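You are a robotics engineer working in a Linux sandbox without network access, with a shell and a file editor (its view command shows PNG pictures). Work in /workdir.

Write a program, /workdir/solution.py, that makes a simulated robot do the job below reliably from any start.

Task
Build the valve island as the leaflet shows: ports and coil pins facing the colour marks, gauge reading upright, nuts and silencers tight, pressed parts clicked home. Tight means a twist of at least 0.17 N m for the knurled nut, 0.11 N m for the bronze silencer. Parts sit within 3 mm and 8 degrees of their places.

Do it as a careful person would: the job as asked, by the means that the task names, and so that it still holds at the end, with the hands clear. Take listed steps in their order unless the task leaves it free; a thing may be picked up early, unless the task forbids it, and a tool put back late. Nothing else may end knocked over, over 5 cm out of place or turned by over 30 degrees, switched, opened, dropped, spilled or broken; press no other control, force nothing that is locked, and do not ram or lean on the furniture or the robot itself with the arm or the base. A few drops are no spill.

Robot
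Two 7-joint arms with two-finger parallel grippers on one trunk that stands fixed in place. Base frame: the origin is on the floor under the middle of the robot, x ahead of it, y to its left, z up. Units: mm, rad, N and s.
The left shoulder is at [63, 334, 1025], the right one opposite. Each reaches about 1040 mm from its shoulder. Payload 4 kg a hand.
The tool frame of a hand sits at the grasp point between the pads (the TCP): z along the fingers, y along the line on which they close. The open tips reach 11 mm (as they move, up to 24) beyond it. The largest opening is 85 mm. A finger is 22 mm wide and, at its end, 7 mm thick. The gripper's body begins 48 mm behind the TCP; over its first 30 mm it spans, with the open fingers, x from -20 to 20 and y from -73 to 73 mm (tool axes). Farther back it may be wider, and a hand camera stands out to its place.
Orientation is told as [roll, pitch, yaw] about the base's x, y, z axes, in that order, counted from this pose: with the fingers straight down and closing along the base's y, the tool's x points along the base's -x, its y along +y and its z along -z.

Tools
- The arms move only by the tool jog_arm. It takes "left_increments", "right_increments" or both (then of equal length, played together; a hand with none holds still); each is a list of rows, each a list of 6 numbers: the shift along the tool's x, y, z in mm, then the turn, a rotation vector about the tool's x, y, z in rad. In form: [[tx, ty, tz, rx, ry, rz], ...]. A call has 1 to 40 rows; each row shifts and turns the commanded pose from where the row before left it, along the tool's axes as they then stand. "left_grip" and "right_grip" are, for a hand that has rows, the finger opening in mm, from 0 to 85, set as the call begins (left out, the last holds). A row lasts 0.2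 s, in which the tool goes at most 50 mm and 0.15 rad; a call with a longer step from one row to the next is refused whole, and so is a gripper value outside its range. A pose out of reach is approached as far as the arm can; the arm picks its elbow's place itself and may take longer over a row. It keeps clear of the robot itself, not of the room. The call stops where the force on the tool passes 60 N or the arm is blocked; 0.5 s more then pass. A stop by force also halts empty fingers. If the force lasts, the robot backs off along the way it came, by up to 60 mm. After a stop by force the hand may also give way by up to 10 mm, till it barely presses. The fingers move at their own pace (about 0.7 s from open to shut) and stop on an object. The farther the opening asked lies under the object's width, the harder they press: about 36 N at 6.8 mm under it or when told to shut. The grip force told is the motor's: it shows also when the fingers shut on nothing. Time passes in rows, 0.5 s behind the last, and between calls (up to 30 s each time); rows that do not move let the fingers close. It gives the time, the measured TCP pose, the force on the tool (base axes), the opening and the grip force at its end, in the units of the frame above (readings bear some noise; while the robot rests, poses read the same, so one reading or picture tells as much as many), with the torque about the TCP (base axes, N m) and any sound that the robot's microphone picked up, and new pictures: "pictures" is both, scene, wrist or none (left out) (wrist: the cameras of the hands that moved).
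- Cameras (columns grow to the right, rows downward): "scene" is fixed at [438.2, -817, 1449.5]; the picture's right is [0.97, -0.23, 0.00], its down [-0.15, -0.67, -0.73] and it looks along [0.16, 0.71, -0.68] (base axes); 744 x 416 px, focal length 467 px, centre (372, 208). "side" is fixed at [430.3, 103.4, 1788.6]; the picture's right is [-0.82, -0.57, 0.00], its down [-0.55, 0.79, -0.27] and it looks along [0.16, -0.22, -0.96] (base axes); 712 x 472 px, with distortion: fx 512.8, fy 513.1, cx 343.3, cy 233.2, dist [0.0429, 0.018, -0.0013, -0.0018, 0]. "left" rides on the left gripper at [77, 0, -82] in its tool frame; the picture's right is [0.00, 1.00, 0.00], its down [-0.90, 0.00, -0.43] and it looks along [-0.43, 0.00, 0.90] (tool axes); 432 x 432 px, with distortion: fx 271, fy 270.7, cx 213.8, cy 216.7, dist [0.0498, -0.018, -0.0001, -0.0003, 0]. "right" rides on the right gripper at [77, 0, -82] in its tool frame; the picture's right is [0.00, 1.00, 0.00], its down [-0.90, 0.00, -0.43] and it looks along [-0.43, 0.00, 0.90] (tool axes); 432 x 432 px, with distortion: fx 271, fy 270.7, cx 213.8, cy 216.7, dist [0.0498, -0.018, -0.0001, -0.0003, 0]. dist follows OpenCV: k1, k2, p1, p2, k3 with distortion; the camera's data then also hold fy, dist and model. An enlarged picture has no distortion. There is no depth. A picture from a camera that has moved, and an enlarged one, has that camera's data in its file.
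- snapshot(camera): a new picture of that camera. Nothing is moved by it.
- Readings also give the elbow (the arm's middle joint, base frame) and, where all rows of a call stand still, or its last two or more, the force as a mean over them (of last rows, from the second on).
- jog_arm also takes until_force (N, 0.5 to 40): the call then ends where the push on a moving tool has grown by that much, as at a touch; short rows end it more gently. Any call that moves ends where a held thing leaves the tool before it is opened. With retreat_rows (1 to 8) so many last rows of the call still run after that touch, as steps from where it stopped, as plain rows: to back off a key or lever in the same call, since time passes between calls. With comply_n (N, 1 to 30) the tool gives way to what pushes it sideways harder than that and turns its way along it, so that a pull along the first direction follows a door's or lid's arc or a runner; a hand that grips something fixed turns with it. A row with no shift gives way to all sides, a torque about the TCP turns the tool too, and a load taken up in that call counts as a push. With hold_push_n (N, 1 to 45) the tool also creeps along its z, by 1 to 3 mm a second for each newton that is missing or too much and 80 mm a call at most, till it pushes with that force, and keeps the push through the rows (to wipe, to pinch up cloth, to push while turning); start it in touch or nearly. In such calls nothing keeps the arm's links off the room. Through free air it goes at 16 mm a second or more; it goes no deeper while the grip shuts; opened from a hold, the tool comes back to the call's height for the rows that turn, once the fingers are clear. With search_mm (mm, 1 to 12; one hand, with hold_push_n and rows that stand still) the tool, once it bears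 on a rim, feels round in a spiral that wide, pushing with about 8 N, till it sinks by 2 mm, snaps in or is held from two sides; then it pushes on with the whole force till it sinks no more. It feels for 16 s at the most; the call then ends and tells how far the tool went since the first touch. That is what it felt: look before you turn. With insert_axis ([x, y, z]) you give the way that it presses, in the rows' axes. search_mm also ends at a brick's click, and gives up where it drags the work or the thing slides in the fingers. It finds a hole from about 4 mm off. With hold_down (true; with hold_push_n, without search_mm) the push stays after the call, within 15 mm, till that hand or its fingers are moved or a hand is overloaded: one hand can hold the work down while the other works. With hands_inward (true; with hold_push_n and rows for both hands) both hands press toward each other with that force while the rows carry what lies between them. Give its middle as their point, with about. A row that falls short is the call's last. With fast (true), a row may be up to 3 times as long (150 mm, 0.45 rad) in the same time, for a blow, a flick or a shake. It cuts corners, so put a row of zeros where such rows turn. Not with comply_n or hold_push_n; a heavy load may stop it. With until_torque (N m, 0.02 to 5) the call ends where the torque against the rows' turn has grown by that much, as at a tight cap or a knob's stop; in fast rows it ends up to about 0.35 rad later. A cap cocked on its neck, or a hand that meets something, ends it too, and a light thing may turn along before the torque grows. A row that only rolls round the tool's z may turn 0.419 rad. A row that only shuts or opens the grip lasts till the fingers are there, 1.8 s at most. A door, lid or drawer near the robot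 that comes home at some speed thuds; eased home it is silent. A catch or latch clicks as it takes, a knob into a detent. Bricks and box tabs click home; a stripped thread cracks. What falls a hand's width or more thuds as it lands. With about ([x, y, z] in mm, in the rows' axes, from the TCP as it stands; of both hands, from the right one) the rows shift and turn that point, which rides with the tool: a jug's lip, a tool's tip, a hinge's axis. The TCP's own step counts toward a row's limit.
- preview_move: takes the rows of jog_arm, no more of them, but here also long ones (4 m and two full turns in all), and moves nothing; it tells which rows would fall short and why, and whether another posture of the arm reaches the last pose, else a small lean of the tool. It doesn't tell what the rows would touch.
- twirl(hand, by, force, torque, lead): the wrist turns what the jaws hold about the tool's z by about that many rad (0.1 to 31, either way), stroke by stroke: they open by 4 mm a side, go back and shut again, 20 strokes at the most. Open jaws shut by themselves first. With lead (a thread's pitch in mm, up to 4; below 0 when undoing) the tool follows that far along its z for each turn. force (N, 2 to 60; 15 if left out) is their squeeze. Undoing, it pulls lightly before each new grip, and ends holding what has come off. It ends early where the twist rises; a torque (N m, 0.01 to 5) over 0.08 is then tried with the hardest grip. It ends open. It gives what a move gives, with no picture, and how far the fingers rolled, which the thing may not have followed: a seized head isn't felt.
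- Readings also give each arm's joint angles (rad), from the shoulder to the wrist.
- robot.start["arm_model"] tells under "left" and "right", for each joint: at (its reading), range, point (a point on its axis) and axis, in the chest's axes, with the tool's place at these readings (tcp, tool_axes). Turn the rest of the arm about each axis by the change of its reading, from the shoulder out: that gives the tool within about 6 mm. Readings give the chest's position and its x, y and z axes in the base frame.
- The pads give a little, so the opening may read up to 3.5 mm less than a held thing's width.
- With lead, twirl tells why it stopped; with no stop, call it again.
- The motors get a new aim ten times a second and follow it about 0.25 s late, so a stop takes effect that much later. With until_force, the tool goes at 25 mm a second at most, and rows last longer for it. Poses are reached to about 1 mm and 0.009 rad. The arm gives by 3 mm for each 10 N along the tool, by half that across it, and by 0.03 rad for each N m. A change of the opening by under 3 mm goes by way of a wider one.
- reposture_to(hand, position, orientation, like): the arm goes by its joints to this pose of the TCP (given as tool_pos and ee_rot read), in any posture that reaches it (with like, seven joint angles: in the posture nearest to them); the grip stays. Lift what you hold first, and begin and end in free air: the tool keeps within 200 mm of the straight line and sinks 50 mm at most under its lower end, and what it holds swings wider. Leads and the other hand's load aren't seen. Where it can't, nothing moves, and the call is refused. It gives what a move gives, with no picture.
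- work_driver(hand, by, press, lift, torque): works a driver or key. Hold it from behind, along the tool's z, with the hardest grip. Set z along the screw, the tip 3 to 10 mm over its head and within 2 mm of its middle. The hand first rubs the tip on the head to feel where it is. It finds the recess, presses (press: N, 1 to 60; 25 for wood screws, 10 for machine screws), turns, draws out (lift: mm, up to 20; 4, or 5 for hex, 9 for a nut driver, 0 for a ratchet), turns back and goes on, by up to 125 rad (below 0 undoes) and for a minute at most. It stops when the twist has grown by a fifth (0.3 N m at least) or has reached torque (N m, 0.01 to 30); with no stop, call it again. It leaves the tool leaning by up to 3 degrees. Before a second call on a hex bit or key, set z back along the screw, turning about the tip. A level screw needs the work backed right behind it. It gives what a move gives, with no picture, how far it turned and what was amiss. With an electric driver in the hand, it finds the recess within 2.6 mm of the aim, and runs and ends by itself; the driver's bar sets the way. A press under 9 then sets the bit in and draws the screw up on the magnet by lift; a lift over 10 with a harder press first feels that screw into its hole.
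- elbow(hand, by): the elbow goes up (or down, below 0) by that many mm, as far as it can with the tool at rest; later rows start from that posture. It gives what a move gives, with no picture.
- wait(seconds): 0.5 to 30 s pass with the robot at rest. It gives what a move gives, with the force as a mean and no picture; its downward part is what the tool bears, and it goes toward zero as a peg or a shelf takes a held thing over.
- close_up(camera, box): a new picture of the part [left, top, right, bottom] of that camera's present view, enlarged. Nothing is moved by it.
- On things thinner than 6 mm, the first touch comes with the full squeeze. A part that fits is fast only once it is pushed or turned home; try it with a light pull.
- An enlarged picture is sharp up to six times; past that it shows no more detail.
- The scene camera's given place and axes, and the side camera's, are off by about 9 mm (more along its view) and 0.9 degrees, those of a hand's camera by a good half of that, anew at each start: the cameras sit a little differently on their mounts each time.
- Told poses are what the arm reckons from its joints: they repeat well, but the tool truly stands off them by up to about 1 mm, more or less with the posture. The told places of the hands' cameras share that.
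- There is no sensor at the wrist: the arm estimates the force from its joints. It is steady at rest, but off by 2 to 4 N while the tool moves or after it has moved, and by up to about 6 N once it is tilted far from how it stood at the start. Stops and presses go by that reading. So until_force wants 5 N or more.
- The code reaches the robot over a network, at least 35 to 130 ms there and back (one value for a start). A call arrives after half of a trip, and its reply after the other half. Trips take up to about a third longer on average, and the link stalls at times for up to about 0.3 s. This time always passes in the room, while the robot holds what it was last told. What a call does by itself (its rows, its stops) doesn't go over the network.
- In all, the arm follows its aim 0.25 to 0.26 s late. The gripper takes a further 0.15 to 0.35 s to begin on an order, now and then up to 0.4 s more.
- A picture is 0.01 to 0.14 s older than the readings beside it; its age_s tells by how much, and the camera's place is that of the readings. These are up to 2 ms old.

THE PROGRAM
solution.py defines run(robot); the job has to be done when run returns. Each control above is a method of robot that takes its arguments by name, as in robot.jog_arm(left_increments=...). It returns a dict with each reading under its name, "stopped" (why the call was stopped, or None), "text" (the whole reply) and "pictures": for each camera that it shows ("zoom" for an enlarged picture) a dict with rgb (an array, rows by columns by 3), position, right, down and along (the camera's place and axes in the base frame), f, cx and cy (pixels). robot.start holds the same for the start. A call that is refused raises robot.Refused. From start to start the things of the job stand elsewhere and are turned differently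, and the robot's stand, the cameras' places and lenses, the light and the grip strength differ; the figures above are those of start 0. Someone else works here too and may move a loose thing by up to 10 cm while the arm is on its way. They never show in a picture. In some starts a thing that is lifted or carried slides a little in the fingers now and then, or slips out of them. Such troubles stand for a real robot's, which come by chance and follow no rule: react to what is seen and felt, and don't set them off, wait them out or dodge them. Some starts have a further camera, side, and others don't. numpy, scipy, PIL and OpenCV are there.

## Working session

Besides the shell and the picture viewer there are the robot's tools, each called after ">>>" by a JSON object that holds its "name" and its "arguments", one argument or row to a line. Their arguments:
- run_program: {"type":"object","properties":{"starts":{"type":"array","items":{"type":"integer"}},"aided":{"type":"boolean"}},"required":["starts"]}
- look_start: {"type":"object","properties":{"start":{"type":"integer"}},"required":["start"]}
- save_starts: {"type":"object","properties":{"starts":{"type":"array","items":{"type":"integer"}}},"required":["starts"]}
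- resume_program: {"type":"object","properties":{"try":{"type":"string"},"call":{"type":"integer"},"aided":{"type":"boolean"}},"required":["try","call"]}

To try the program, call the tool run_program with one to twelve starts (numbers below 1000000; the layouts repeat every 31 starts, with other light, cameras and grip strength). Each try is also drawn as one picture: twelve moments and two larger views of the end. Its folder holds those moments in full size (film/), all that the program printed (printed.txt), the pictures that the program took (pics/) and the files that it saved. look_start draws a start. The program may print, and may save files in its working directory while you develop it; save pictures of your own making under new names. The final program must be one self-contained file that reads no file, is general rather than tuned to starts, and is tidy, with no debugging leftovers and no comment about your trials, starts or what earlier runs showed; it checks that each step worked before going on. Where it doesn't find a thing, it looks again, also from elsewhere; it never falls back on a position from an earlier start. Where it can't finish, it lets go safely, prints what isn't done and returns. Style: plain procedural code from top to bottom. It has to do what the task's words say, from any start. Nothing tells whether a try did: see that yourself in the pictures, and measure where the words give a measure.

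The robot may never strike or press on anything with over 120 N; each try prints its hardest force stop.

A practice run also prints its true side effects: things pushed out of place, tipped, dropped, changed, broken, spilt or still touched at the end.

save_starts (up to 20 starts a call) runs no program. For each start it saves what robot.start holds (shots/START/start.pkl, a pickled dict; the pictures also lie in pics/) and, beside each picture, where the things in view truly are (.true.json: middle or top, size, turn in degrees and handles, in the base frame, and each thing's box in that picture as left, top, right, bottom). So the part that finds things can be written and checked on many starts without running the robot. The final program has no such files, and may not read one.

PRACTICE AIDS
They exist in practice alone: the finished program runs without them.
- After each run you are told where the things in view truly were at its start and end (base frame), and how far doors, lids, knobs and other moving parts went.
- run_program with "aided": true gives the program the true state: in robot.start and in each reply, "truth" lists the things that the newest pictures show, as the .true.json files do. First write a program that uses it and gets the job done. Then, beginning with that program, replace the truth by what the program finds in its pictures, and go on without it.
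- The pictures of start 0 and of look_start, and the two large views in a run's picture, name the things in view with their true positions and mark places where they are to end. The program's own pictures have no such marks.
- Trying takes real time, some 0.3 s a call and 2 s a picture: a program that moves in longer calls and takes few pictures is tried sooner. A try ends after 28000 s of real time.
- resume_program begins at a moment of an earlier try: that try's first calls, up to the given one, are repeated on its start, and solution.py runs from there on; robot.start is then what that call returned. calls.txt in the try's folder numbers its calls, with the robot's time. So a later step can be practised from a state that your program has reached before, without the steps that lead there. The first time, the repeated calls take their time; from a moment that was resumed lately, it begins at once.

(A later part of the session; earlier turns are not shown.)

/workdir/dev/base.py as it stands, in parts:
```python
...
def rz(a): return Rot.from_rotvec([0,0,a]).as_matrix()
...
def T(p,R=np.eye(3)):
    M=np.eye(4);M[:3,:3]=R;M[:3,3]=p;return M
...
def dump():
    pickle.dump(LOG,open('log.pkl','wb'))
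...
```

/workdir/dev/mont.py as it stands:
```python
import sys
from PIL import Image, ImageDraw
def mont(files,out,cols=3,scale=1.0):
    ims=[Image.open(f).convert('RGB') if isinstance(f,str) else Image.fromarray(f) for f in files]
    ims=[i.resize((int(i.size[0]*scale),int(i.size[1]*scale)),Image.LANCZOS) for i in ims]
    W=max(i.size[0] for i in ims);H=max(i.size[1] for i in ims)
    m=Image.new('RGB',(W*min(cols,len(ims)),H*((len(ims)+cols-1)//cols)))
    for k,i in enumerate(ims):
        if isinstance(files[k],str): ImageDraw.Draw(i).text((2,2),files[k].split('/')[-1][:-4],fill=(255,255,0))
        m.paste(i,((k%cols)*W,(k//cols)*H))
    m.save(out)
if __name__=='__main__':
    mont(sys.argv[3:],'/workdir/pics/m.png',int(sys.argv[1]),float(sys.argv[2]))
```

View /workdir/pics/m.png

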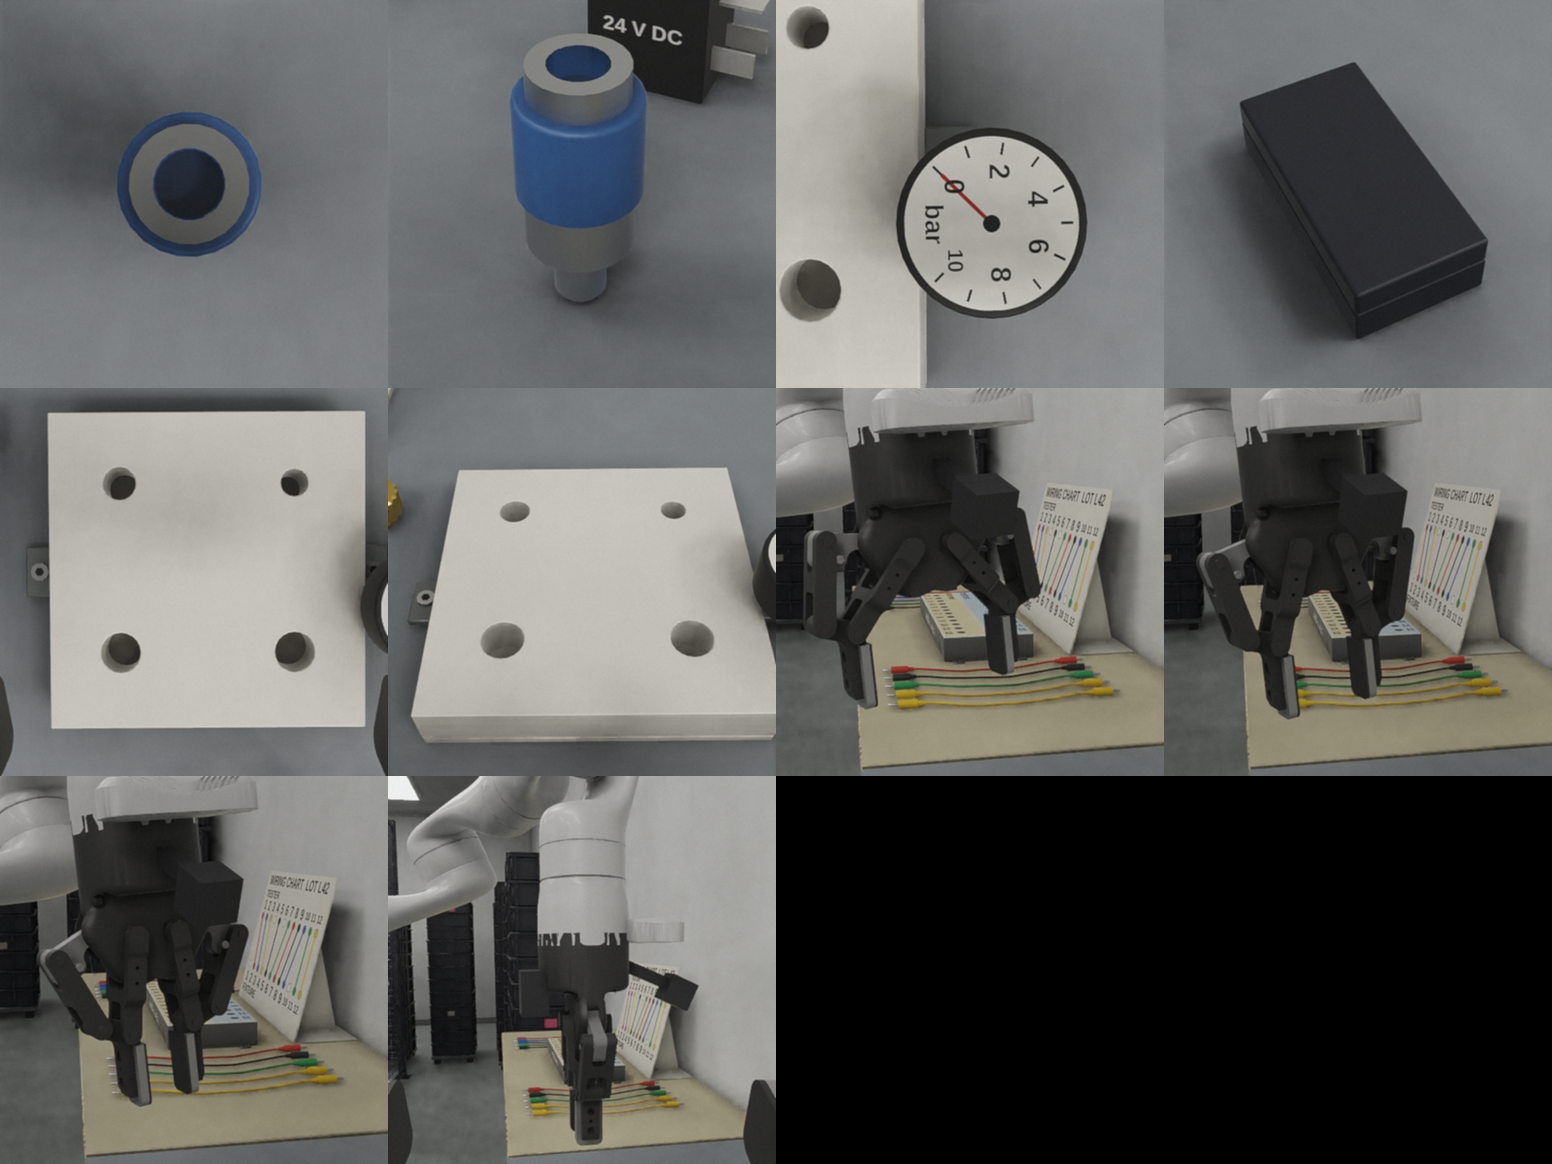

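```bash
cd /workdir; cat > dev/cal0.py <<'EOF'
import pickle,sys;sys.path.insert(0,'dev')
from base import *
from scipy.optimize import least_squares
L=pickle.load(open('runs/005_start0/log.pkl','rb'))+pickle.load(open('runs/006_start0/log.pkl','rb'))
def told(p): return T(p['position'],np.c_[p['right'],p['down'],p['along']])
def pin(p):
    K=np.array([[p['f'],0,p['cx']],[0,p.get('fy',p['f']),p['cy']],[0,0,1]])
    K[:2,2]-=0.5
    im=p['rgb']
    if 'dist' in p: im=cv2.undistort(im,K,np.array(p['dist']))
    return im,K
def proj(C,K,P):
    q=(np.asarray(P,float)-C[:3,3])@C[:3,:3];return (q/q[...,2:])@K[:2].T
def back(C,K,uv,z):
    uv=np.atleast_2d(uv);d=np.c_[uv,np.ones(len(uv))]@np.linalg.inv(K).T@C[:3,:3].T
    return C[:3,3]+d*((z-C[2,3])/d[:,2:])
def tw(x): return T(x[:3],Rot.from_rotvec(x[3:6]).as_matrix())
if __name__=='__main__':
    print(np.round(np.mean([np.linalg.inv(l['tool'])@told(l['pic']) for l in L],0),4))
    obs=[]
    for i,l in enumerate(L):
        if l['tag'] not in('cal','pins'):continue
        im,K=pin(l['pic']);g=cv2.cvtColor(im,cv2.COLOR_RGB2GRAY);C=told(l['pic'])
        g4=cv2.resize(g,None,fx=4,fy=4,interpolation=cv2.INTER_CUBIC)
        cs,hi=cv2.findContours((g4<66).astype(np.uint8),cv2.RETR_CCOMP,cv2.CHAIN_APPROX_NONE)
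        n=0
        for c,hh in zip(cs,hi[0]):
            if hh[3]<0 or len(c)<20:continue
            P=back(C,K,(c[:,0]+.5)/4-.5,770)[:,:2].astype(np.float32);m=cv2.moments(P)
            if not 12<m['m00']<36:continue
            p=np.array([m['m10'],m['m01']])/m['m00']
            sib=[k for k in range(len(cs)) if hi[0][k][3]==hh[3] and len(cs[k])>=20]
            if len(sib)!=3:continue
            ctr=back(C,K,(cs[hh[3]][:,0]+.5)/4-.5,770)[:,:2].mean(0)
            if abs(ctr[0]-775)>20:continue
            obs.append((i,round((ctr[1]+30)/50),round((p[0]-ctr[0])/8),proj(C,K,np.r_[p,770]),K));n+=1
        print(i,n,sorted({o[1] for o in obs if o[0]==i}))
    def res(x):
        r=[]
        for i,s,d,uv,K in obs:
            k=0 if L[i]['hand']=='left' else 1
            M=T(x[12+4*k:15+4*k],rz(x[15+4*k]))
            C=told(L[i]['pic'])@tw(x[6*k:6*k+6])
            P=(M@[d*x[21],s*x[20],0,1])[:3]
            r.append((proj(C,K,P)-uv)*np.linalg.norm(P-C[:3,3])/K[0,0])
        return np.concatenate(r)
    x=np.r_[np.zeros(12),775,-30,770,0,775,-30,770,0,50,8]
    o=least_squares(res,x,loss='soft_l1',f_scale=.3);np.set_printoptions(suppress=True,precision=4)
    print(o.x[:6],o.x[6:12],o.x[12:16],o.x[16:20],o.x[20:],np.std(o.fun),sep='\n')
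    f=o.fun.reshape(-1,2)
    for i in sorted({q[0] for q in obs}): 
        m=np.array([q[0]==i for q in obs]);print(i,f[m].mean(0),f[m].std(0))
    pickle.dump(o.x,open('dev/cal0.pkl','wb'))
EOF
python3 dev/cal0.py
```

```text
[[-1.00000e-04 -9.02500e-01 -4.30700e-01  7.68202e+01]
 [ 1.00000e+00 -2.00000e-04  3.00000e-04  1.20500e-01]
 [-4.00000e-04 -4.30700e-01  9.02500e-01 -8.16644e+01]
 [ 0.00000e+00  0.00000e+00  0.00000e+00  1.00000e+00]]
0 1 [0]
1 3 [1]
2 8 [0, 1, 2]
3 5 [0, 2]
4 0 []
12 9 [-2, -1, 0]
13 6 [-2, -1]
14 3 [-2]
15 15 [-2, -1, 0, 1, 2]
16 6 [-2, -1]
20 0 []
21 3 [-2]
[-4.5268 -0.9163 10.315  -0.0046 -0.0086  0.001 ]
[ 2.263   0.3483 -5.0011 -0.0081 -0.0082 -0.0011]
[768.3371 -26.3958 775.1814   0.008 ]
[767.8106 -26.2696 776.5398   0.0046]
[54.1029  8.9905]
0.10091629553281309
0 [-0.2794  0.0106] [0. 0.]
1 [0.0242 0.0001] [0.0494 0.0205]
2 [0.0175 0.001 ] [0.0712 0.0462]
3 [0.0001 0.004 ] [0.0206 0.0966]
12 [-0.0446 -0.0291] [0.0399 0.0297]
13 [-0.0176  0.0071] [0.0159 0.0231]
14 [-0.2072 -0.0593] [0.0186 0.0184]
15 [-0.0053  0.008 ] [0.0546 0.0618]
16 [0.2435 0.1575] [0.0644 0.0267]
21 [-0.0104 -0.2383] [0.0116 0.0001]
```

```bash
cd /workdir; mkdir -p src; cat > src/10_geometry.py <<'EOF'
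# ---------------------------------------------------------------- geometry

def shift(x=0.0, y=0.0, z=0.0):
    pose = np.eye(4)
    pose[:3, 3] = x, y, z
    return pose


def turn(axis, degrees):
    """A turn about the x, y or z axis."""
    i, j = {"x": (1, 2), "y": (2, 0), "z": (0, 1)}[axis]
    c, s = np.cos(np.radians(degrees)), np.sin(np.radians(degrees))
    pose = np.eye(4)
    pose[i, i], pose[i, j], pose[j, i], pose[j, j] = c, -s, s, c
    return pose


def twist(six):
    """A shift and a rotation vector as one pose."""
    pose = shift(*six[:3])
    pose[:3, :3] = cv2.Rodrigues(np.array(six[3:6], float))[0]
    return pose


def untwist(pose):
    return np.r_[pose[:3, 3], Rotation.from_matrix(pose[:3, :3]).as_rotvec()]


def apply(pose, points):
    return np.asarray(points, float) @ pose[:3, :3].T + pose[:3, 3]


def unit(vectors):
    return vectors / np.maximum(norm(vectors, axis=-1, keepdims=True), 1e-9)


def solid(lower, upper, colour, smooth=False):
    """The convex body between two rings of corners, with points sampled along its edges."""
    n = len(lower)
    corners = np.vstack([lower, upper])
    ahead = np.roll(np.arange(n), -1)
    axis = upper.mean(0) - lower.mean(0)
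    normals = unit(np.vstack([np.cross(lower[ahead] - lower, upper - lower), -axis, axis]))
    offsets = np.sum(normals * np.vstack([lower, lower[0], upper[0]]), 1)
    samples = []
    for i, j in enumerate(ahead):
        for a, b, other, soft in ((i, j, n, False), (n + i, n + j, n + 1, False), (j, n + j, j, smooth)):
            edge = corners[b] - corners[a]
            count = int(np.ceil(norm(edge) / 1.5 - 0.2))
            for k in range(count):
                samples.append(np.r_[corners[a] + edge * (k + 0.5) / count, unit(edge),
                                     normals[i], normals[other], soft])
    return {"corners": corners, "normals": normals, "offsets": offsets, "colour": colour,
            "edges": np.array(samples)}


def box(x0, x1, y0, y1, z0, z1, colour=None):
    ring = np.array([[x0, y0, 0], [x1, y0, 0], [x1, y1, 0], [x0, y1, 0]], float)
    return solid(ring + [0, 0, z0], ring + [0, 0, z1], colour)


def drum(r0, r1, z0, z1, colour=None, at=np.eye(4), sides=24):
    """A cylinder or cone about the z axis of the pose 'at'."""
    angles = np.arange(sides) * 2 * np.pi / sides
    ring = np.c_[np.cos(angles), np.sin(angles), np.zeros(sides)]
    return solid(apply(at, ring * r0 + [0, 0, z0]), apply(at, ring * r1 + [0, 0, z1]), colour, sides > 6)


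def hidden(points, eye, solids, shrink=0.2):
    """Which points one of the solids hides from the eye."""
    result = np.zeros(len(points), bool)
    for body in solids:
        outside = points @ body["normals"].T - body["offsets"] + shrink
        rate = (eye - points) @ body["normals"].T + 1e-9
        crossing = -outside / rate
        enters = np.where(rate < 0, crossing, 0).max(1)
        leaves = np.where(rate > 0, crossing, 1).min(1)
        result |= enters < leaves
    return result
EOF
cat > dev/meas.py <<'EOF'
import sys;sys.path.insert(0,'dev')
from cal0 import *
from mont import mont
from numpy.linalg import norm,inv
from scipy.spatial.transform import Rotation
exec(open('src/10_geometry.py').read())
X=pickle.load(open('dev/cal0.pkl','rb'))
def pic(i):
    l=L[i];im,K=pin(l['pic']);k=0 if l['hand']=='left' else 1
    return im,K,told(l['pic'])@tw(X[6*k:6*k+6])
def vis(model,P,C):
    eye=apply(inv(P),C[:3,3]);E=np.vstack([s['edges'] for s in model])
    a=np.sum((eye-E[:,:3])*E[:,6:9],1)>0;b=np.sum((eye-E[:,:3])*E[:,9:12],1)>0
    E=E[(a!=b)|(a&b&(E[:,12]==0))];return E[~hidden(E[:,:3],eye,model)]
def draw(i,model,P):
    im,K,C=pic(i);im=im.copy()
    for u,v in proj(C,K,apply(P,vis(model,P,C)[:,:3])): cv2.circle(im,(int(round(u*8)),int(round(v*8))),6,(0,255,0),-1,cv2.LINE_AA,3)
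    return im
def tri(*o):
    A=np.zeros((3,3));b=np.zeros(3)
    for i,u,v in o:
        im,K,C=pic(i);d=unit(C[:3,:3]@inv(K)@[u,v,1]);M=np.eye(3)-np.outer(d,d);A+=M;b+=M@C[:3,3]
    return np.round(np.linalg.solve(A,b),1)
def rect(i,origin,ex,ey,half,s=6,grid=5):
    "resample picture on a plane, with a mm grid"
    im,K,C=pic(i);g=(np.arange(int(2*half*s))+.5)/s-half
    P=np.array(origin,float)+g[None,:,None]*np.array(ex,float)-g[:,None,None]*np.array(ey,float)
    uv=proj(C,K,P).astype(np.float32);o=cv2.remap(im,uv[...,0],uv[...,1],cv2.INTER_CUBIC)
    o=(255*(o/255.)**.7).astype(np.uint8);o2=o.copy()
    for t in range(-(half//grid)*grid,half,grid):
        c=int((t+half)*s);col=(255,255,0) if t%10==0 else (0,255,255)
        cv2.line(o2,(c,0),(c,len(o)),col);cv2.line(o2,(0,c),(len(o),c),col)
    o=cv2.addWeighted(o,.75,o2,.25,0)
    for t in range(-(half//10)*10,half,10):
        c=int((t+half)*s);cv2.putText(o,str(t),(c,10),0,.35,(255,0,0));cv2.putText(o,str(-t),(0,c),0,.35,(255,0,0))
    return o
def side(i,p,half,s):
    im,K,C=pic(i);d=np.array(p)-C[:3,3];e=unit(np.array([d[1],-d[0],0.]))
    return rect(i,p,e,[0,0,1],half,s)
if __name__=='__main__':
    mont([pic(i)[0] for i in (5,6,7,8,9,10,11,23)],'pics/m.png',4)
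EOF
python3 dev/meas.py
```

```text
(no output)
```

View /workdir/pics/m.png

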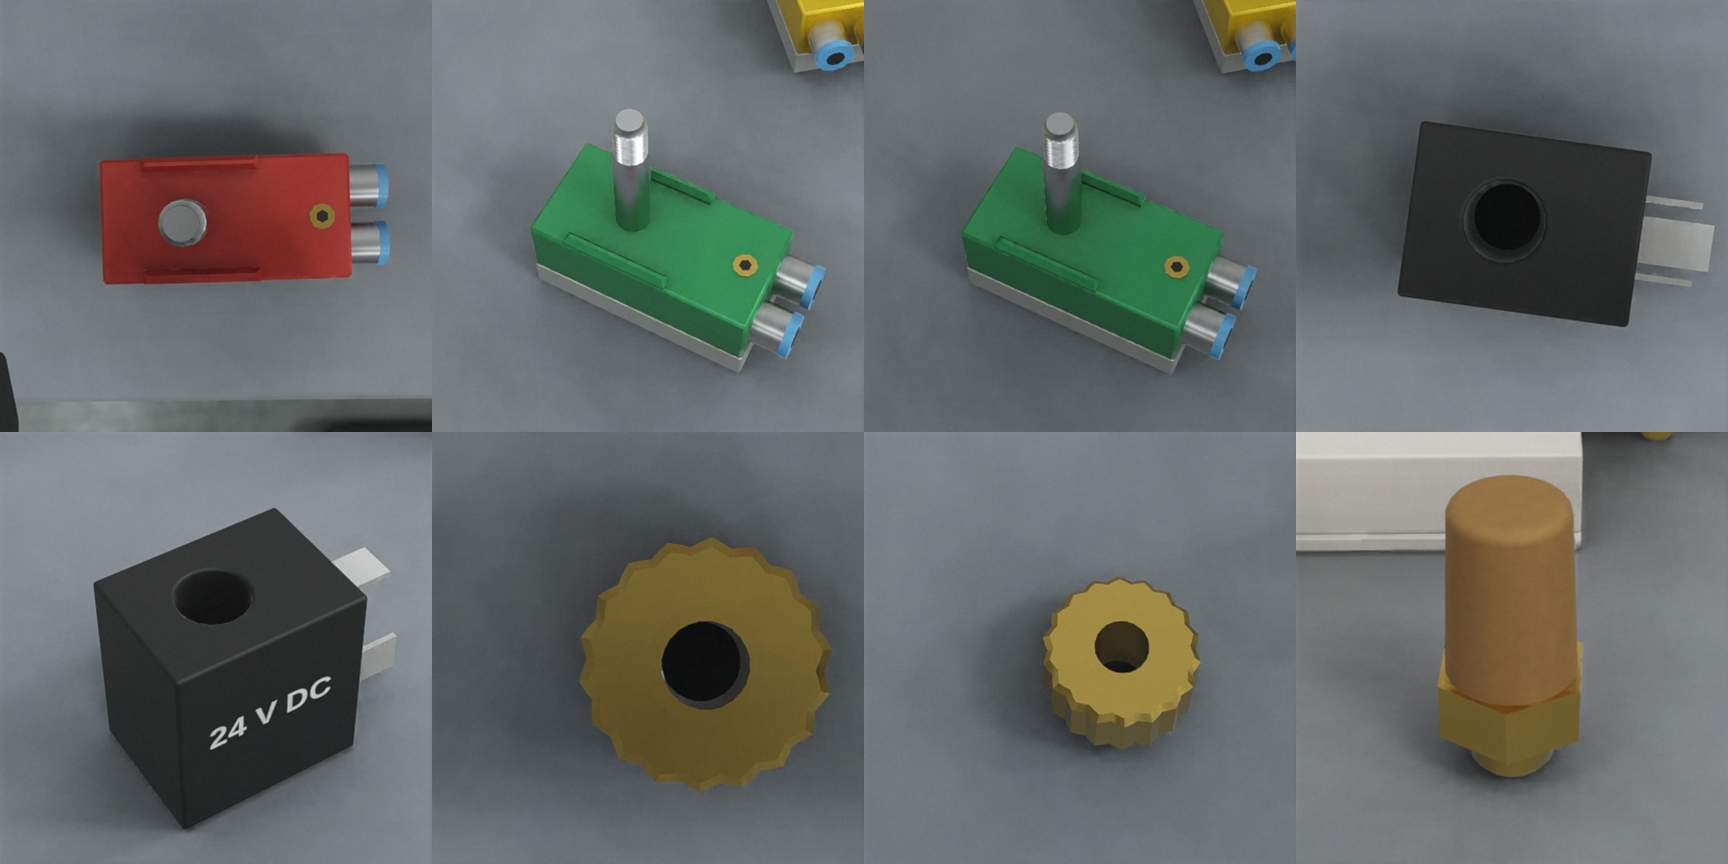

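```bash
cd /workdir; cat > t.py <<'EOF'
import sys;sys.path.insert(0,'dev')
from meas import *
np.set_printoptions(suppress=True,precision=1)
def bz(i,uv,z):
    im,K,C=pic(i);return back(C,K,uv,z)
print('coil top',tri((8,102,294),(9,177,250)),tri((8,331,326),(9,366,166)),tri((8,355,153),(9,275,76)),tri((8,125,122),(9,93,151)),'hole',tri((8,209,220),(9,215,163)),'pin',tri((8,418,226),(9,366,116)),tri((8,412,271),(9,390,138)),tri((8,395,284),(9,396,202)))
print('nut hole',tri((10,274,232),(11,258,215)))
print('valve base corner',bz(6,[[309,372],[106,277]],740))
for z in (764,766,768): print(z,bz(6,[[316,328],[99,229],[154,144],[360,232]],z)[:,:2].ravel(), bz(5,[[101,161],[349,153],[352,277],[104,284]],z)[:,:2].ravel())
print('air',bz(24,[210,204],792),'sil',bz(22,[214,203],780))
a=np.radians(63);g=np.array([657,256,775.]);ex=np.array([np.cos(a),np.sin(a),0]);ey=np.array([-ex[1],ex[0],0])
sp=bz(22,[214,203],780)[0];sp[2]=765
ap=bz(24,[210,204],792)[0];ap[2]=765
mont([rect(5,[551,256,766],[0,-1,0],[1,0,0],40),rect(6,g,-ex,[0,0,1],40),rect(6,g+15*ey,-ex,[0,0,1],40),side(23,sp,30,8),side(25,ap,30,8),rect(18,[768,-226,776],[0,-1,0],[1,0,0],48,5)],'pics/m.png',3)
EOF
python3 t.py
```

```text
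coil top [579.7  28.  770.2] [575.8  -0.1 769.9] [597.   -3.1 770. ] [600.8  25.2 769.9] hole [588.7  14.7 770.1] pin [587.8 -12.1 763.7] [582.  -11.2 764. ] [579.4 -10.9 753.7]
nut hole [598.9  90.1 757.4]
valve base corner [[633.2 239.  740. ]
 [660.3 293.2 740. ]]
764 [634.6 238.8 661.7 292.9 687.9 279.8 660.9 226.3] [565.1 290.1 566.8 229.3 536.5 228.6 534.9 289.4]
766 [633.7 239.  660.6 292.6 686.6 279.6 659.7 226.6] [564.9 289.7 566.6 229.7 536.7 229.  535.1 289. ]
768 [632.8 239.2 659.4 292.3 685.2 279.5 658.6 226.9] [564.7 289.2 566.4 230.2 536.9 229.5 535.3 288.6]
air [[ 572.8 -139.2  792. ]] sil [[ 665.2 -446.9  780. ]]
```

View /workdir/pics/m.png

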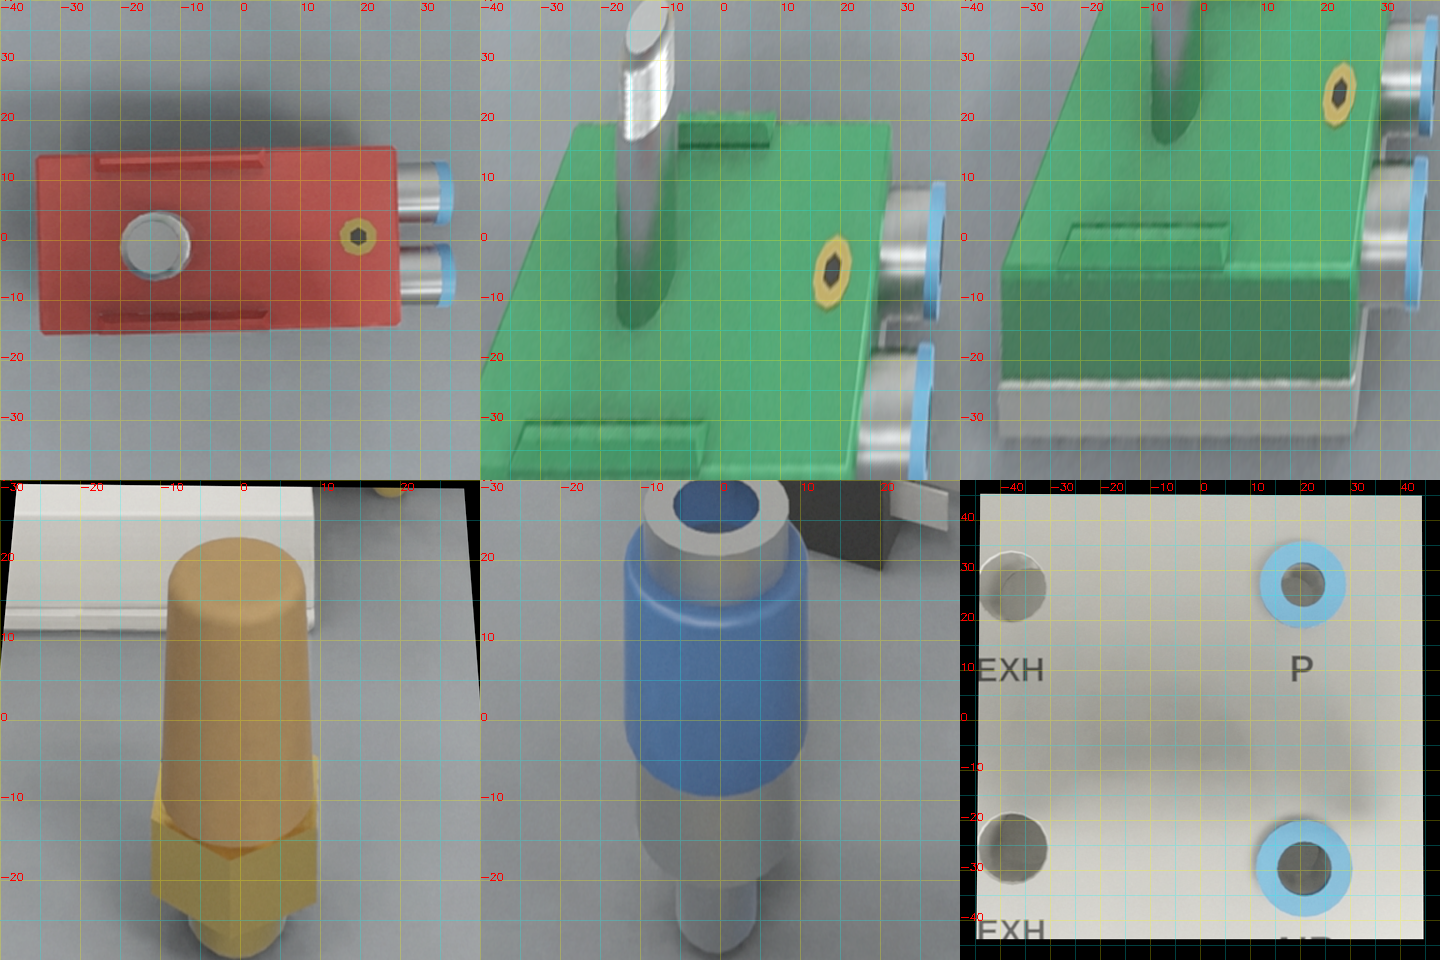

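```bash
cd /workdir; cat > t.py <<'EOF'
import sys;sys.path.insert(0,'dev')
from meas import *
np.set_printoptions(suppress=True,precision=1)
o=[]
for i in (30,31,32):
    M=L[i]['other'];o.append(rect(i,apply(M,[11,0,-45]),M[:3,1]*-1,-M[:3,2],80,3,10))
M=L[33]['other'];o.append(rect(33,apply(M,[0,0,-90]),M[:3,0],-M[:3,2],120,2,10))
o.append(rect(28,[775,-395,762],[0,-1,0],[1,0,0],80,3,10))
o.append(rect(15,[768,-86.3,776],[0,-1,0],[1,0,0],240,1,20))
mont(o,'pics/m.png',3)
s=1/.9
print('block',tri((28,52*s,(727-388)*s),(29,(412-388)*s,(716-388)*s)),tri((28,48*s,(413-388)*s),(29,(459-388)*s,(470-388)*s)),tri((28,364*s,(411-388)*s),(29,(727-388)*s,(468-388)*s)))
EOF
python3 t.py
```

```text
block [ 720.6 -343.2  759.9] [ 835.5 -342.6  760.5] [ 835.9 -457.5  760.6]
```

View /workdir/pics/m.png

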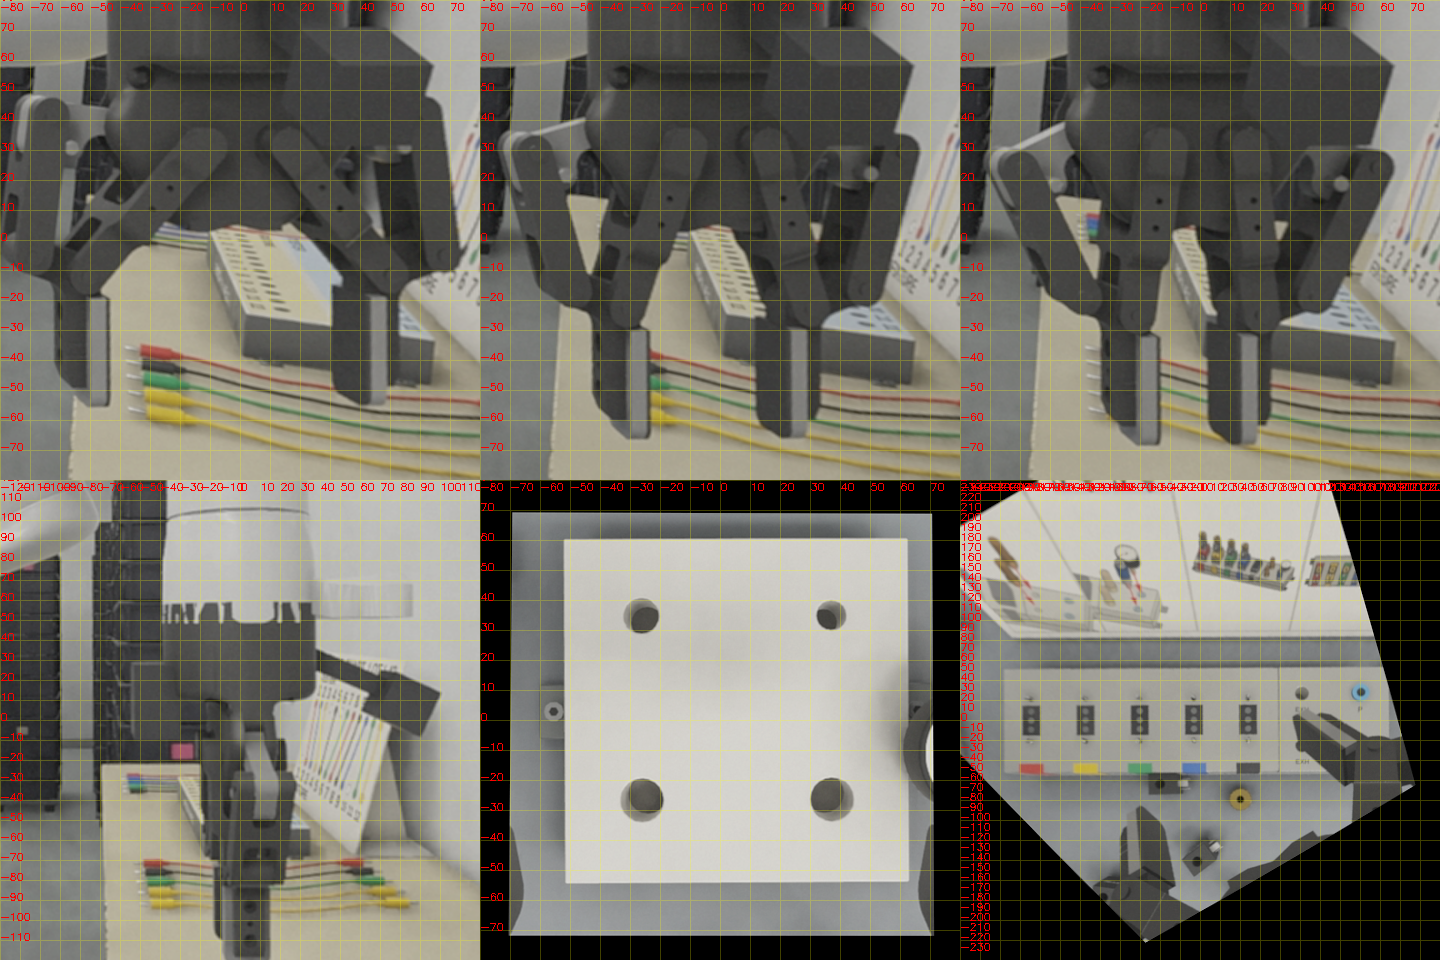

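```bash
cd /workdir
cat > src/00_head.py <<'EOF'
"""Builds the valve island: valves and plate, coils, nuts, silencers, then gauge and coupling.

Lengths are in mm. A pose is a 4 x 4 matrix, in the base frame unless said otherwise.
"""
import cv2
import numpy as np
from numpy.linalg import inv, norm
from scipy.optimize import least_squares
from scipy.spatial.transform import Rotation

HANDS = ("left", "right")
SIDE = {"left": 1, "right": -1}

# All that is known of the robot and the bench; filled in as the job goes on.
world = {}
EOF
cat > src/30_arms.py <<'EOF'
# ---------------------------------------------------------------- arms

FINGERS_DOWN = turn("x", 180)       # the hand's camera is on the side away from the robot
WRIST_BEHIND_TCP = 309.5
CAMERA_LEAN = 25.5
CAMERA_MOUNT = shift(77, 0, -82) @ turn("y", -CAMERA_LEAN) @ turn("z", 90)


def command(name, **arguments):
    reply = getattr(world["robot"], name)(**arguments)
    if "left_tool_pos" in reply:
        world["reading"] = reply
    return reply


def reading(hand, name):
    return np.array(world["reading"][hand + "_" + name], float)


def tool_pose(hand):
    roll, pitch, yaw = np.degrees(reading(hand, "ee_rot"))
    return shift(*reading(hand, "tool_pos")) @ turn("z", yaw) @ turn("y", pitch) @ turn("x", roll) @ turn("y", 180)


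def aimed(point, heading, lean):
    """The tool at a point, its fingers leaning toward a heading, its camera on top."""
    return shift(*point) @ turn("z", heading) @ turn("y", -lean) @ FINGERS_DOWN


def shoulder(hand):
    return np.array([60.0, 330.0 * SIDE[hand], 1025.0])


def bearing(hand, point):
    way = np.asarray(point)[..., :2] - shoulder(hand)[:2]
    return np.degrees(np.arctan2(way[..., 1], way[..., 0]))


def wrapped(degrees):
    return (degrees + 180) % 360 - 180


def wrist(poses):
    return poses[..., :3, 3] - WRIST_BEHIND_TCP * poses[..., :3, 2]


def heading_of(poses):
    """Where the tool's camera would point to if the tool were set upright."""
    axes = poses[..., :3, :3] * [1, -1, -1]
    return np.degrees(np.arctan2(axes[..., 1, 0] - axes[..., 0, 1], axes[..., 0, 0] + axes[..., 1, 1]))


def coordinates(hand, pose):
    """Place, lean and heading, the heading counted so that no move crosses the last joint's stop."""
    ahead = bearing(hand, wrist(pose))
    heading = ahead + wrapped(heading_of(pose) - ahead)
    lean = untwist(pose @ FINGERS_DOWN @ turn("z", -heading))
    return np.r_[pose[:3, 3], lean[3:], heading]


def steps(hand, start, end, mm=45.0, rad=0.13):
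    """Poses along the way, one to a row."""
    first, last = coordinates(hand, start), coordinates(hand, end)
    way = last - first
    count = int(np.ceil(max(norm(way[:3]) / mm, (norm(way[3:6]) + abs(np.radians(way[6]))) / rad, 1)))
    stages = [first + way * (i + 1) / count for i in range(count)]
    return [twist(stage) @ turn("z", stage[6]) @ FINGERS_DOWN for stage in stages]


def rows_through(hand, poses, mm=45.0, rad=0.13):
    path = [tool_pose(hand)]
    for pose in poses:
        path += steps(hand, path[-1], pose, mm, rad)
    return [untwist(inv(a) @ b).tolist() for a, b in zip(path, path[1:])]


def jog(hand, rows, grip=None, **options):
    if grip is not None:
        options[hand + "_grip"] = float(np.clip(grip, 0, 85))
    for first in range(0, len(rows), 40):
        reply = command("jog_arm", **{hand + "_increments": rows[first:first + 40]}, **options)
        if reply["stopped"]:
            break
    return reply


def still(count):
    return [[0.0] * 6] * count


def error_to(hand, pose):
    """How far the tool is from a pose, in mm and degrees."""
    error = untwist(inv(tool_pose(hand)) @ pose)
    return norm(error[:3]), np.degrees(norm(error[3:]))


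def move(hand, *poses, mm=45.0, rad=0.13, grip=None, within=3.0):
    """Goes through the poses and trims the last one. Tells whether the tool got there."""
    reply = jog(hand, rows_through(hand, poses, mm, rad) + still(1), grip)
    for _ in range(4):
        off, askew = error_to(hand, poses[-1])
        if reply["stopped"] or off > 25 or askew > 10 or (off < within and askew < within):
            break
        reply = jog(hand, rows_through(hand, poses[-1:], 10.0) + still(1))
    off, askew = error_to(hand, poses[-1])
    return not reply["stopped"] and off < 3 and askew < 3


def viewpoint(point, distance, heading, lean=CAMERA_LEAN):
    """The tool pose from which the hand's camera looks straight at a point."""
    camera = aimed([0, 0, 0], heading, lean) @ CAMERA_MOUNT
    return aimed(np.asarray(point) - apply(camera, [0, 0, distance]), heading, lean)


def rest_pose(hand):
    return aimed([450, 400 * SIDE[hand], 1000], 0, 5)
EOF
cat > src/40_pictures.py <<'EOF'
# ---------------------------------------------------------------- pictures

def photograph(hand, point=None, radius=0.0):
    """A picture from a hand's camera: its whole view, or enlarged round a point."""
    lens = world["lens"][hand]
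    size = lens["rgb"].shape[0]
    frame = [0, 0, size, size]
    if point is not None:
        x, y, z = apply(inv(tool_pose(hand) @ CAMERA_MOUNT @ world["mount error"][hand]), point)
        half = np.clip(lens["f"] * radius / z, size / 12, size / 2)
        u, v = np.clip([lens["cx"] + lens["f"] * x / z, lens["cy"] + lens["f"] * y / z], half, size - half)
        frame = [int(u - half), int(v - half), int(u - half) + int(2 * half), int(v - half) + int(2 * half)]
    shot = command("close_up", camera=hand, box=frame)["pictures"]["zoom"]
    told = shift(*shot["position"])
    told[:3, :3] = np.c_[shot["right"], shot["down"], shot["along"]]
    return {"rgb": shot["rgb"], "f": shot["f"], "centre": np.array([shot["cx"], shot["cy"]]) - 0.5,
            "told": told, "camera": told @ world["mount error"][hand],
            "tool": tool_pose(hand), "opening": float(reading(hand, "width"))}


def project(picture, points):
    local = (np.asarray(points, float) - picture["camera"][:3, 3]) @ picture["camera"][:3, :3]
    return picture["centre"] + picture["f"] * local[..., :2] / np.maximum(local[..., 2:], 1.0)


def on_level(picture, pixels, z):
    """Where the rays through pixels meet a level plane."""
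    flat = (np.asarray(pixels, float) - picture["centre"]) / picture["f"]
    rays = np.concatenate([flat, np.ones_like(flat[..., :1])], -1) @ picture["camera"][:3, :3].T
    eye = picture["camera"][:3, 3]
    return eye + rays * (z - eye[2]) / rays[..., 2:]


def sample(image, pixels):
    pixels = pixels.astype(np.float32)
    return cv2.remap(image, pixels[..., 0], pixels[..., 1], cv2.INTER_LINEAR)


def grid(half_x, half_y, step):
    """Points of the plane z = 0, with x along the rows and y along the columns."""
    x, y = np.meshgrid(np.arange(-half_x, half_x + step / 2, step),
                       np.arange(-half_y, half_y + step / 2, step), indexing="ij")
    return np.dstack([x, y, np.zeros_like(x)])


def best_match(image, pattern):
    """How well the pattern fits at best, and how many rows and columns off the middle it does."""
    scores = np.nan_to_num(cv2.matchTemplate(image, pattern, cv2.TM_CCOEFF_NORMED))
    inner = scores[1:-1, 1:-1]
    i, j = np.add(np.unravel_index(inner.argmax(), inner.shape), 1)
    offset = []
    for (a, b, c), index, size in ((scores[i - 1:i + 2, j], i, scores.shape[0]),
                                   (scores[i, j - 1:j + 2], j, scores.shape[1])):
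        offset.append(index - (size - 1) / 2 + np.clip((c - a) / (4 * b - 2 * a - 2 * c + 1e-9), -1, 1))
    return float(scores[i, j]), np.array(offset)
EOF
cat > src/45_manifold.py <<'EOF'
# ---------------------------------------------------------------- the manifold, and the cameras' true mounts

def manifold_paint(points):
    """The colours of the manifold's top at points of its frame."""
    x, y = points[..., 0], points[..., 1]
    paint = np.empty(points.shape, np.float32)
    paint[:] = 100, 104, 110
    paint[(abs(x) < 52) & (y < 135) & (y > -251)] = 140, 140, 136
    marks = [(175, 55, 50), (190, 155, 45), (45, 130, 70), (55, 85, 165), (45, 45, 45)]
    for station, mark in zip(STATIONS, marks):
        paint[(abs(x) < 15) & (abs(y - station) < 9)] = 40
        paint[(abs(x + 48) < 4.5) & (abs(y - station) < 12)] = mark
        for dot in (-9, 0, 9):
            paint[np.hypot(x - dot, y - station) < 3] = 88
    for port in (GAUGE_PORT, AIR_PORT):
        paint[abs(np.hypot(x - port[0], y - port[1]) - 7) < 2] = 75, 145, 195
    return paint


def spot_manifold(picture):
    """The manifold's rough pose in a picture from above, and how well it fits."""
    middle = on_level(picture, picture["centre"], BENCH_HEIGHT + MANIFOLD_HEIGHT)
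    pattern = cv2.blur(manifold_paint(grid(60, 204, 3) + [0, -58, 0]), (2, 2))
    image = cv2.blur(picture["rgb"].astype(np.float32), (3, 3))
    found = []
    for heading in range(-60, 61, 2):
        frame = shift(*middle) @ turn("z", heading)
        score, offset = best_match(sample(image, project(picture, apply(frame, grid(300, 330, 3)))), pattern)
        found.append((score, frame @ shift(3 * offset[0], 3 * offset[1] + 58)))
    return max(found, key=lambda item: item[0])


def spot_gaskets(picture, manifold, reach):
    """The stations whose gaskets show, each with the pixel of its middle."""
    pattern = cv2.GaussianBlur(manifold_paint(grid(18, 13, 0.25))[..., 1], (0, 0), 1.5)
    grey = picture["rgb"].mean(2).astype(np.float32)
    seen = []
    for station in STATIONS:
        frame = manifold @ shift(y=station)
        patch = sample(grey, project(picture, apply(frame, grid(18 + reach, 13 + reach, 0.25))))
        score, offset = best_match(patch, pattern)
        if score > (0.8 if reach > 5 else 0.92):
            seen.append((station, project(picture, apply(frame, np.r_[offset * 0.25, 0]))))
    return seen


def solve_mount(pictures, manifold):
    """The camera's error on its mount, the manifold's pose and the misfit that is left, in mm."""
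    def poses(values):
        return twist(values[:6]), manifold @ shift(*values[6:9]) @ turn("z", values[9])

    def misfits(values, sightings):
        error, pose = poses(values)
        result = [values[:6] / [60, 60, 60, 0.1, 0.1, 0.1]]
        for picture, station, pixel in sightings:
            point = apply(pose, [0, station, 0])
            scale = norm(point - picture["told"][:3, 3]) / picture["f"]
            result.append((project({**picture, "camera": picture["told"] @ error}, point) - pixel) * scale)
        return np.concatenate(result)

    values = np.zeros(10)
    for reach in (22, 8, 2):
        error, pose = poses(values)
        sightings = [(picture, *seen) for picture in pictures
                     for seen in spot_gaskets({**picture, "camera": picture["told"] @ error}, pose, reach)]
        if len(sightings) < 8:
            return error, pose, np.inf
        solution = least_squares(misfits, values, args=(sightings,), loss="soft_l1", f_scale=0.5, x_scale="jac")
        values = solution.x
    return (*poses(values), float(np.std(solution.fun[6:])))
EOF
cat > src/20_models.py <<'EOF'
# ---------------------------------------------------------------- the things

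BENCH_HEIGHT = 740.0
MANIFOLD_HEIGHT = 36.0
STATIONS = (108.0, 54.0, 0.0, -54.0, -108.0)
GAUGE_PORT = (26.0, -220.0)
AIR_PORT = (-29.0, -220.0)
EOF
cat > dev/hooks.py <<'EOF'
import pickle, time, sys, traceback
LOG=[];_f=open('log.txt','w')
def log(*a):
    print(*a,file=_f);_f.flush()
np.set_printoptions(suppress=True,precision=2,linewidth=200)
_command=command;_N=[0];TRUTH=[None]
def command(name,**k):
    t=time.time();r=_command(name,**k);_N[0]+=1
    if r.get('truth'): TRUTH[0]=r['truth']
    h=k.get('hand') or ('left' if 'left_increments' in k else 'right')
    ex=[l for l in r['text'].split('\n') if not l.startswith(('left_','right_','chest','clock')) and 'joints allow' not in l]
    op={a:(len(b) if 'incr' in a else b) for a,b in k.items()}
    fr=[f.name for f in traceback.extract_stack()[-5:-1]]
    if 'left_tool_pos' in r:
        log(f'  #{_N[0]}','/'.join(fr),name,op,'t',r['clock'],r[h+'_tool_pos'],r[h+'_ee_rot'],'F',r[h+'_contact_force'],'M',r[h+'_moment'],'w',r[h+'_width'],r[h+'_finger_force'],'q',r[h+'_joint angles'],'STOP' if r['stopped'] else '',ex or '')
    else: log(f'  #{_N[0]}','/'.join(fr),name,f'pic{len(LOG)}' if name=='close_up' else ex)
    return r
_photo=photograph
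def photograph(hand,point=None,radius=0.0):
    p=_photo(hand,point,radius)
    q=dict(p,hand=hand,call=_N[0],tag=traceback.extract_stack()[-2].name,truth=TRUTH[0]);q['rgb']=cv2.imencode('.png',q['rgb'])[1]
    LOG.append(q);return p
def dump():
    pickle.dump(LOG,open('log.pkl','wb'))
    pickle.dump({k:v for k,v in world.items() if k not in('robot','lens','reading')},open('world.pkl','wb'))
EOF
cat > mk.sh <<'EOF'
#!/bin/bash
cd /workdir
python3 - "$@" <<'PY'
import sys,glob
fs=sorted(glob.glob('src/*.py'))
if len(sys.argv)>1: fs+=['dev/hooks.py']+sys.argv[1:]
open('solution.py','w').write('\n\n\n'.join(open(f).read().strip('\n') for f in fs)+'\n')
open('dev/lib.py','w').write('\n\n\n'.join(open(f).read().strip('\n') for f in sorted(glob.glob('src/*.py')))+'\n')
PY
python3 -m py_compile solution.py
EOF
chmod +x mk.sh
cat > dev/x1.py <<'EOF'
def run(robot):
    world.update({'robot':robot,'reading':robot.start,'lens':robot.start['pictures'],'mount error':{h:np.eye(4) for h in HANDS},'manifold':{}})
    try:
        for h in HANDS: move(h,rest_pose(h))
        move('left',viewpoint([680,-40,776],330,-20))
        sc,M=spot_manifold(photograph('left'))
        for h in HANDS:
            s=SIDE[h];pics=[]
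            for y,d,hd,lean in [(30,170,-15,27),(50,150,-65,30),(50,160,25,42),(0,250,-35,35),(30,170,-20,58)]:
                ok=move(h,viewpoint(apply(M,[0,y*s,0]),d,hd*s,lean));pics.append(photograph(h));LOG[-1]['tag']='cal'
                if not ok: print('short',h,hd)
            e,P,r=solve_mount(pics,M);world['mount error'][h]=e;world['manifold'][h]=P
            print(round(sc,2),h,untwist(e)[:3],P[:3,3],round(np.degrees(untwist(P)[5]),2),round(r,2))
            for x,y in [(30,120),(-210,120),(-210,390),(30,390)]:
                p=apply(P,[x,y*s-40,-36])
                ok=move(h,viewpoint(p,310,0,25.5));photograph(h);LOG[-1]['tag']='survey'
                if not ok: print('short',h,x,y)
            move(h,viewpoint(apply(P,[140,200*s-58,90]),380,-35*s,70));photograph(h);LOG[-1]['tag']='leaf'
            move(h,rest_pose(h))
    finally: dump()
EOF
./mk.sh dev/x1.py
```

```text
(no output)
```

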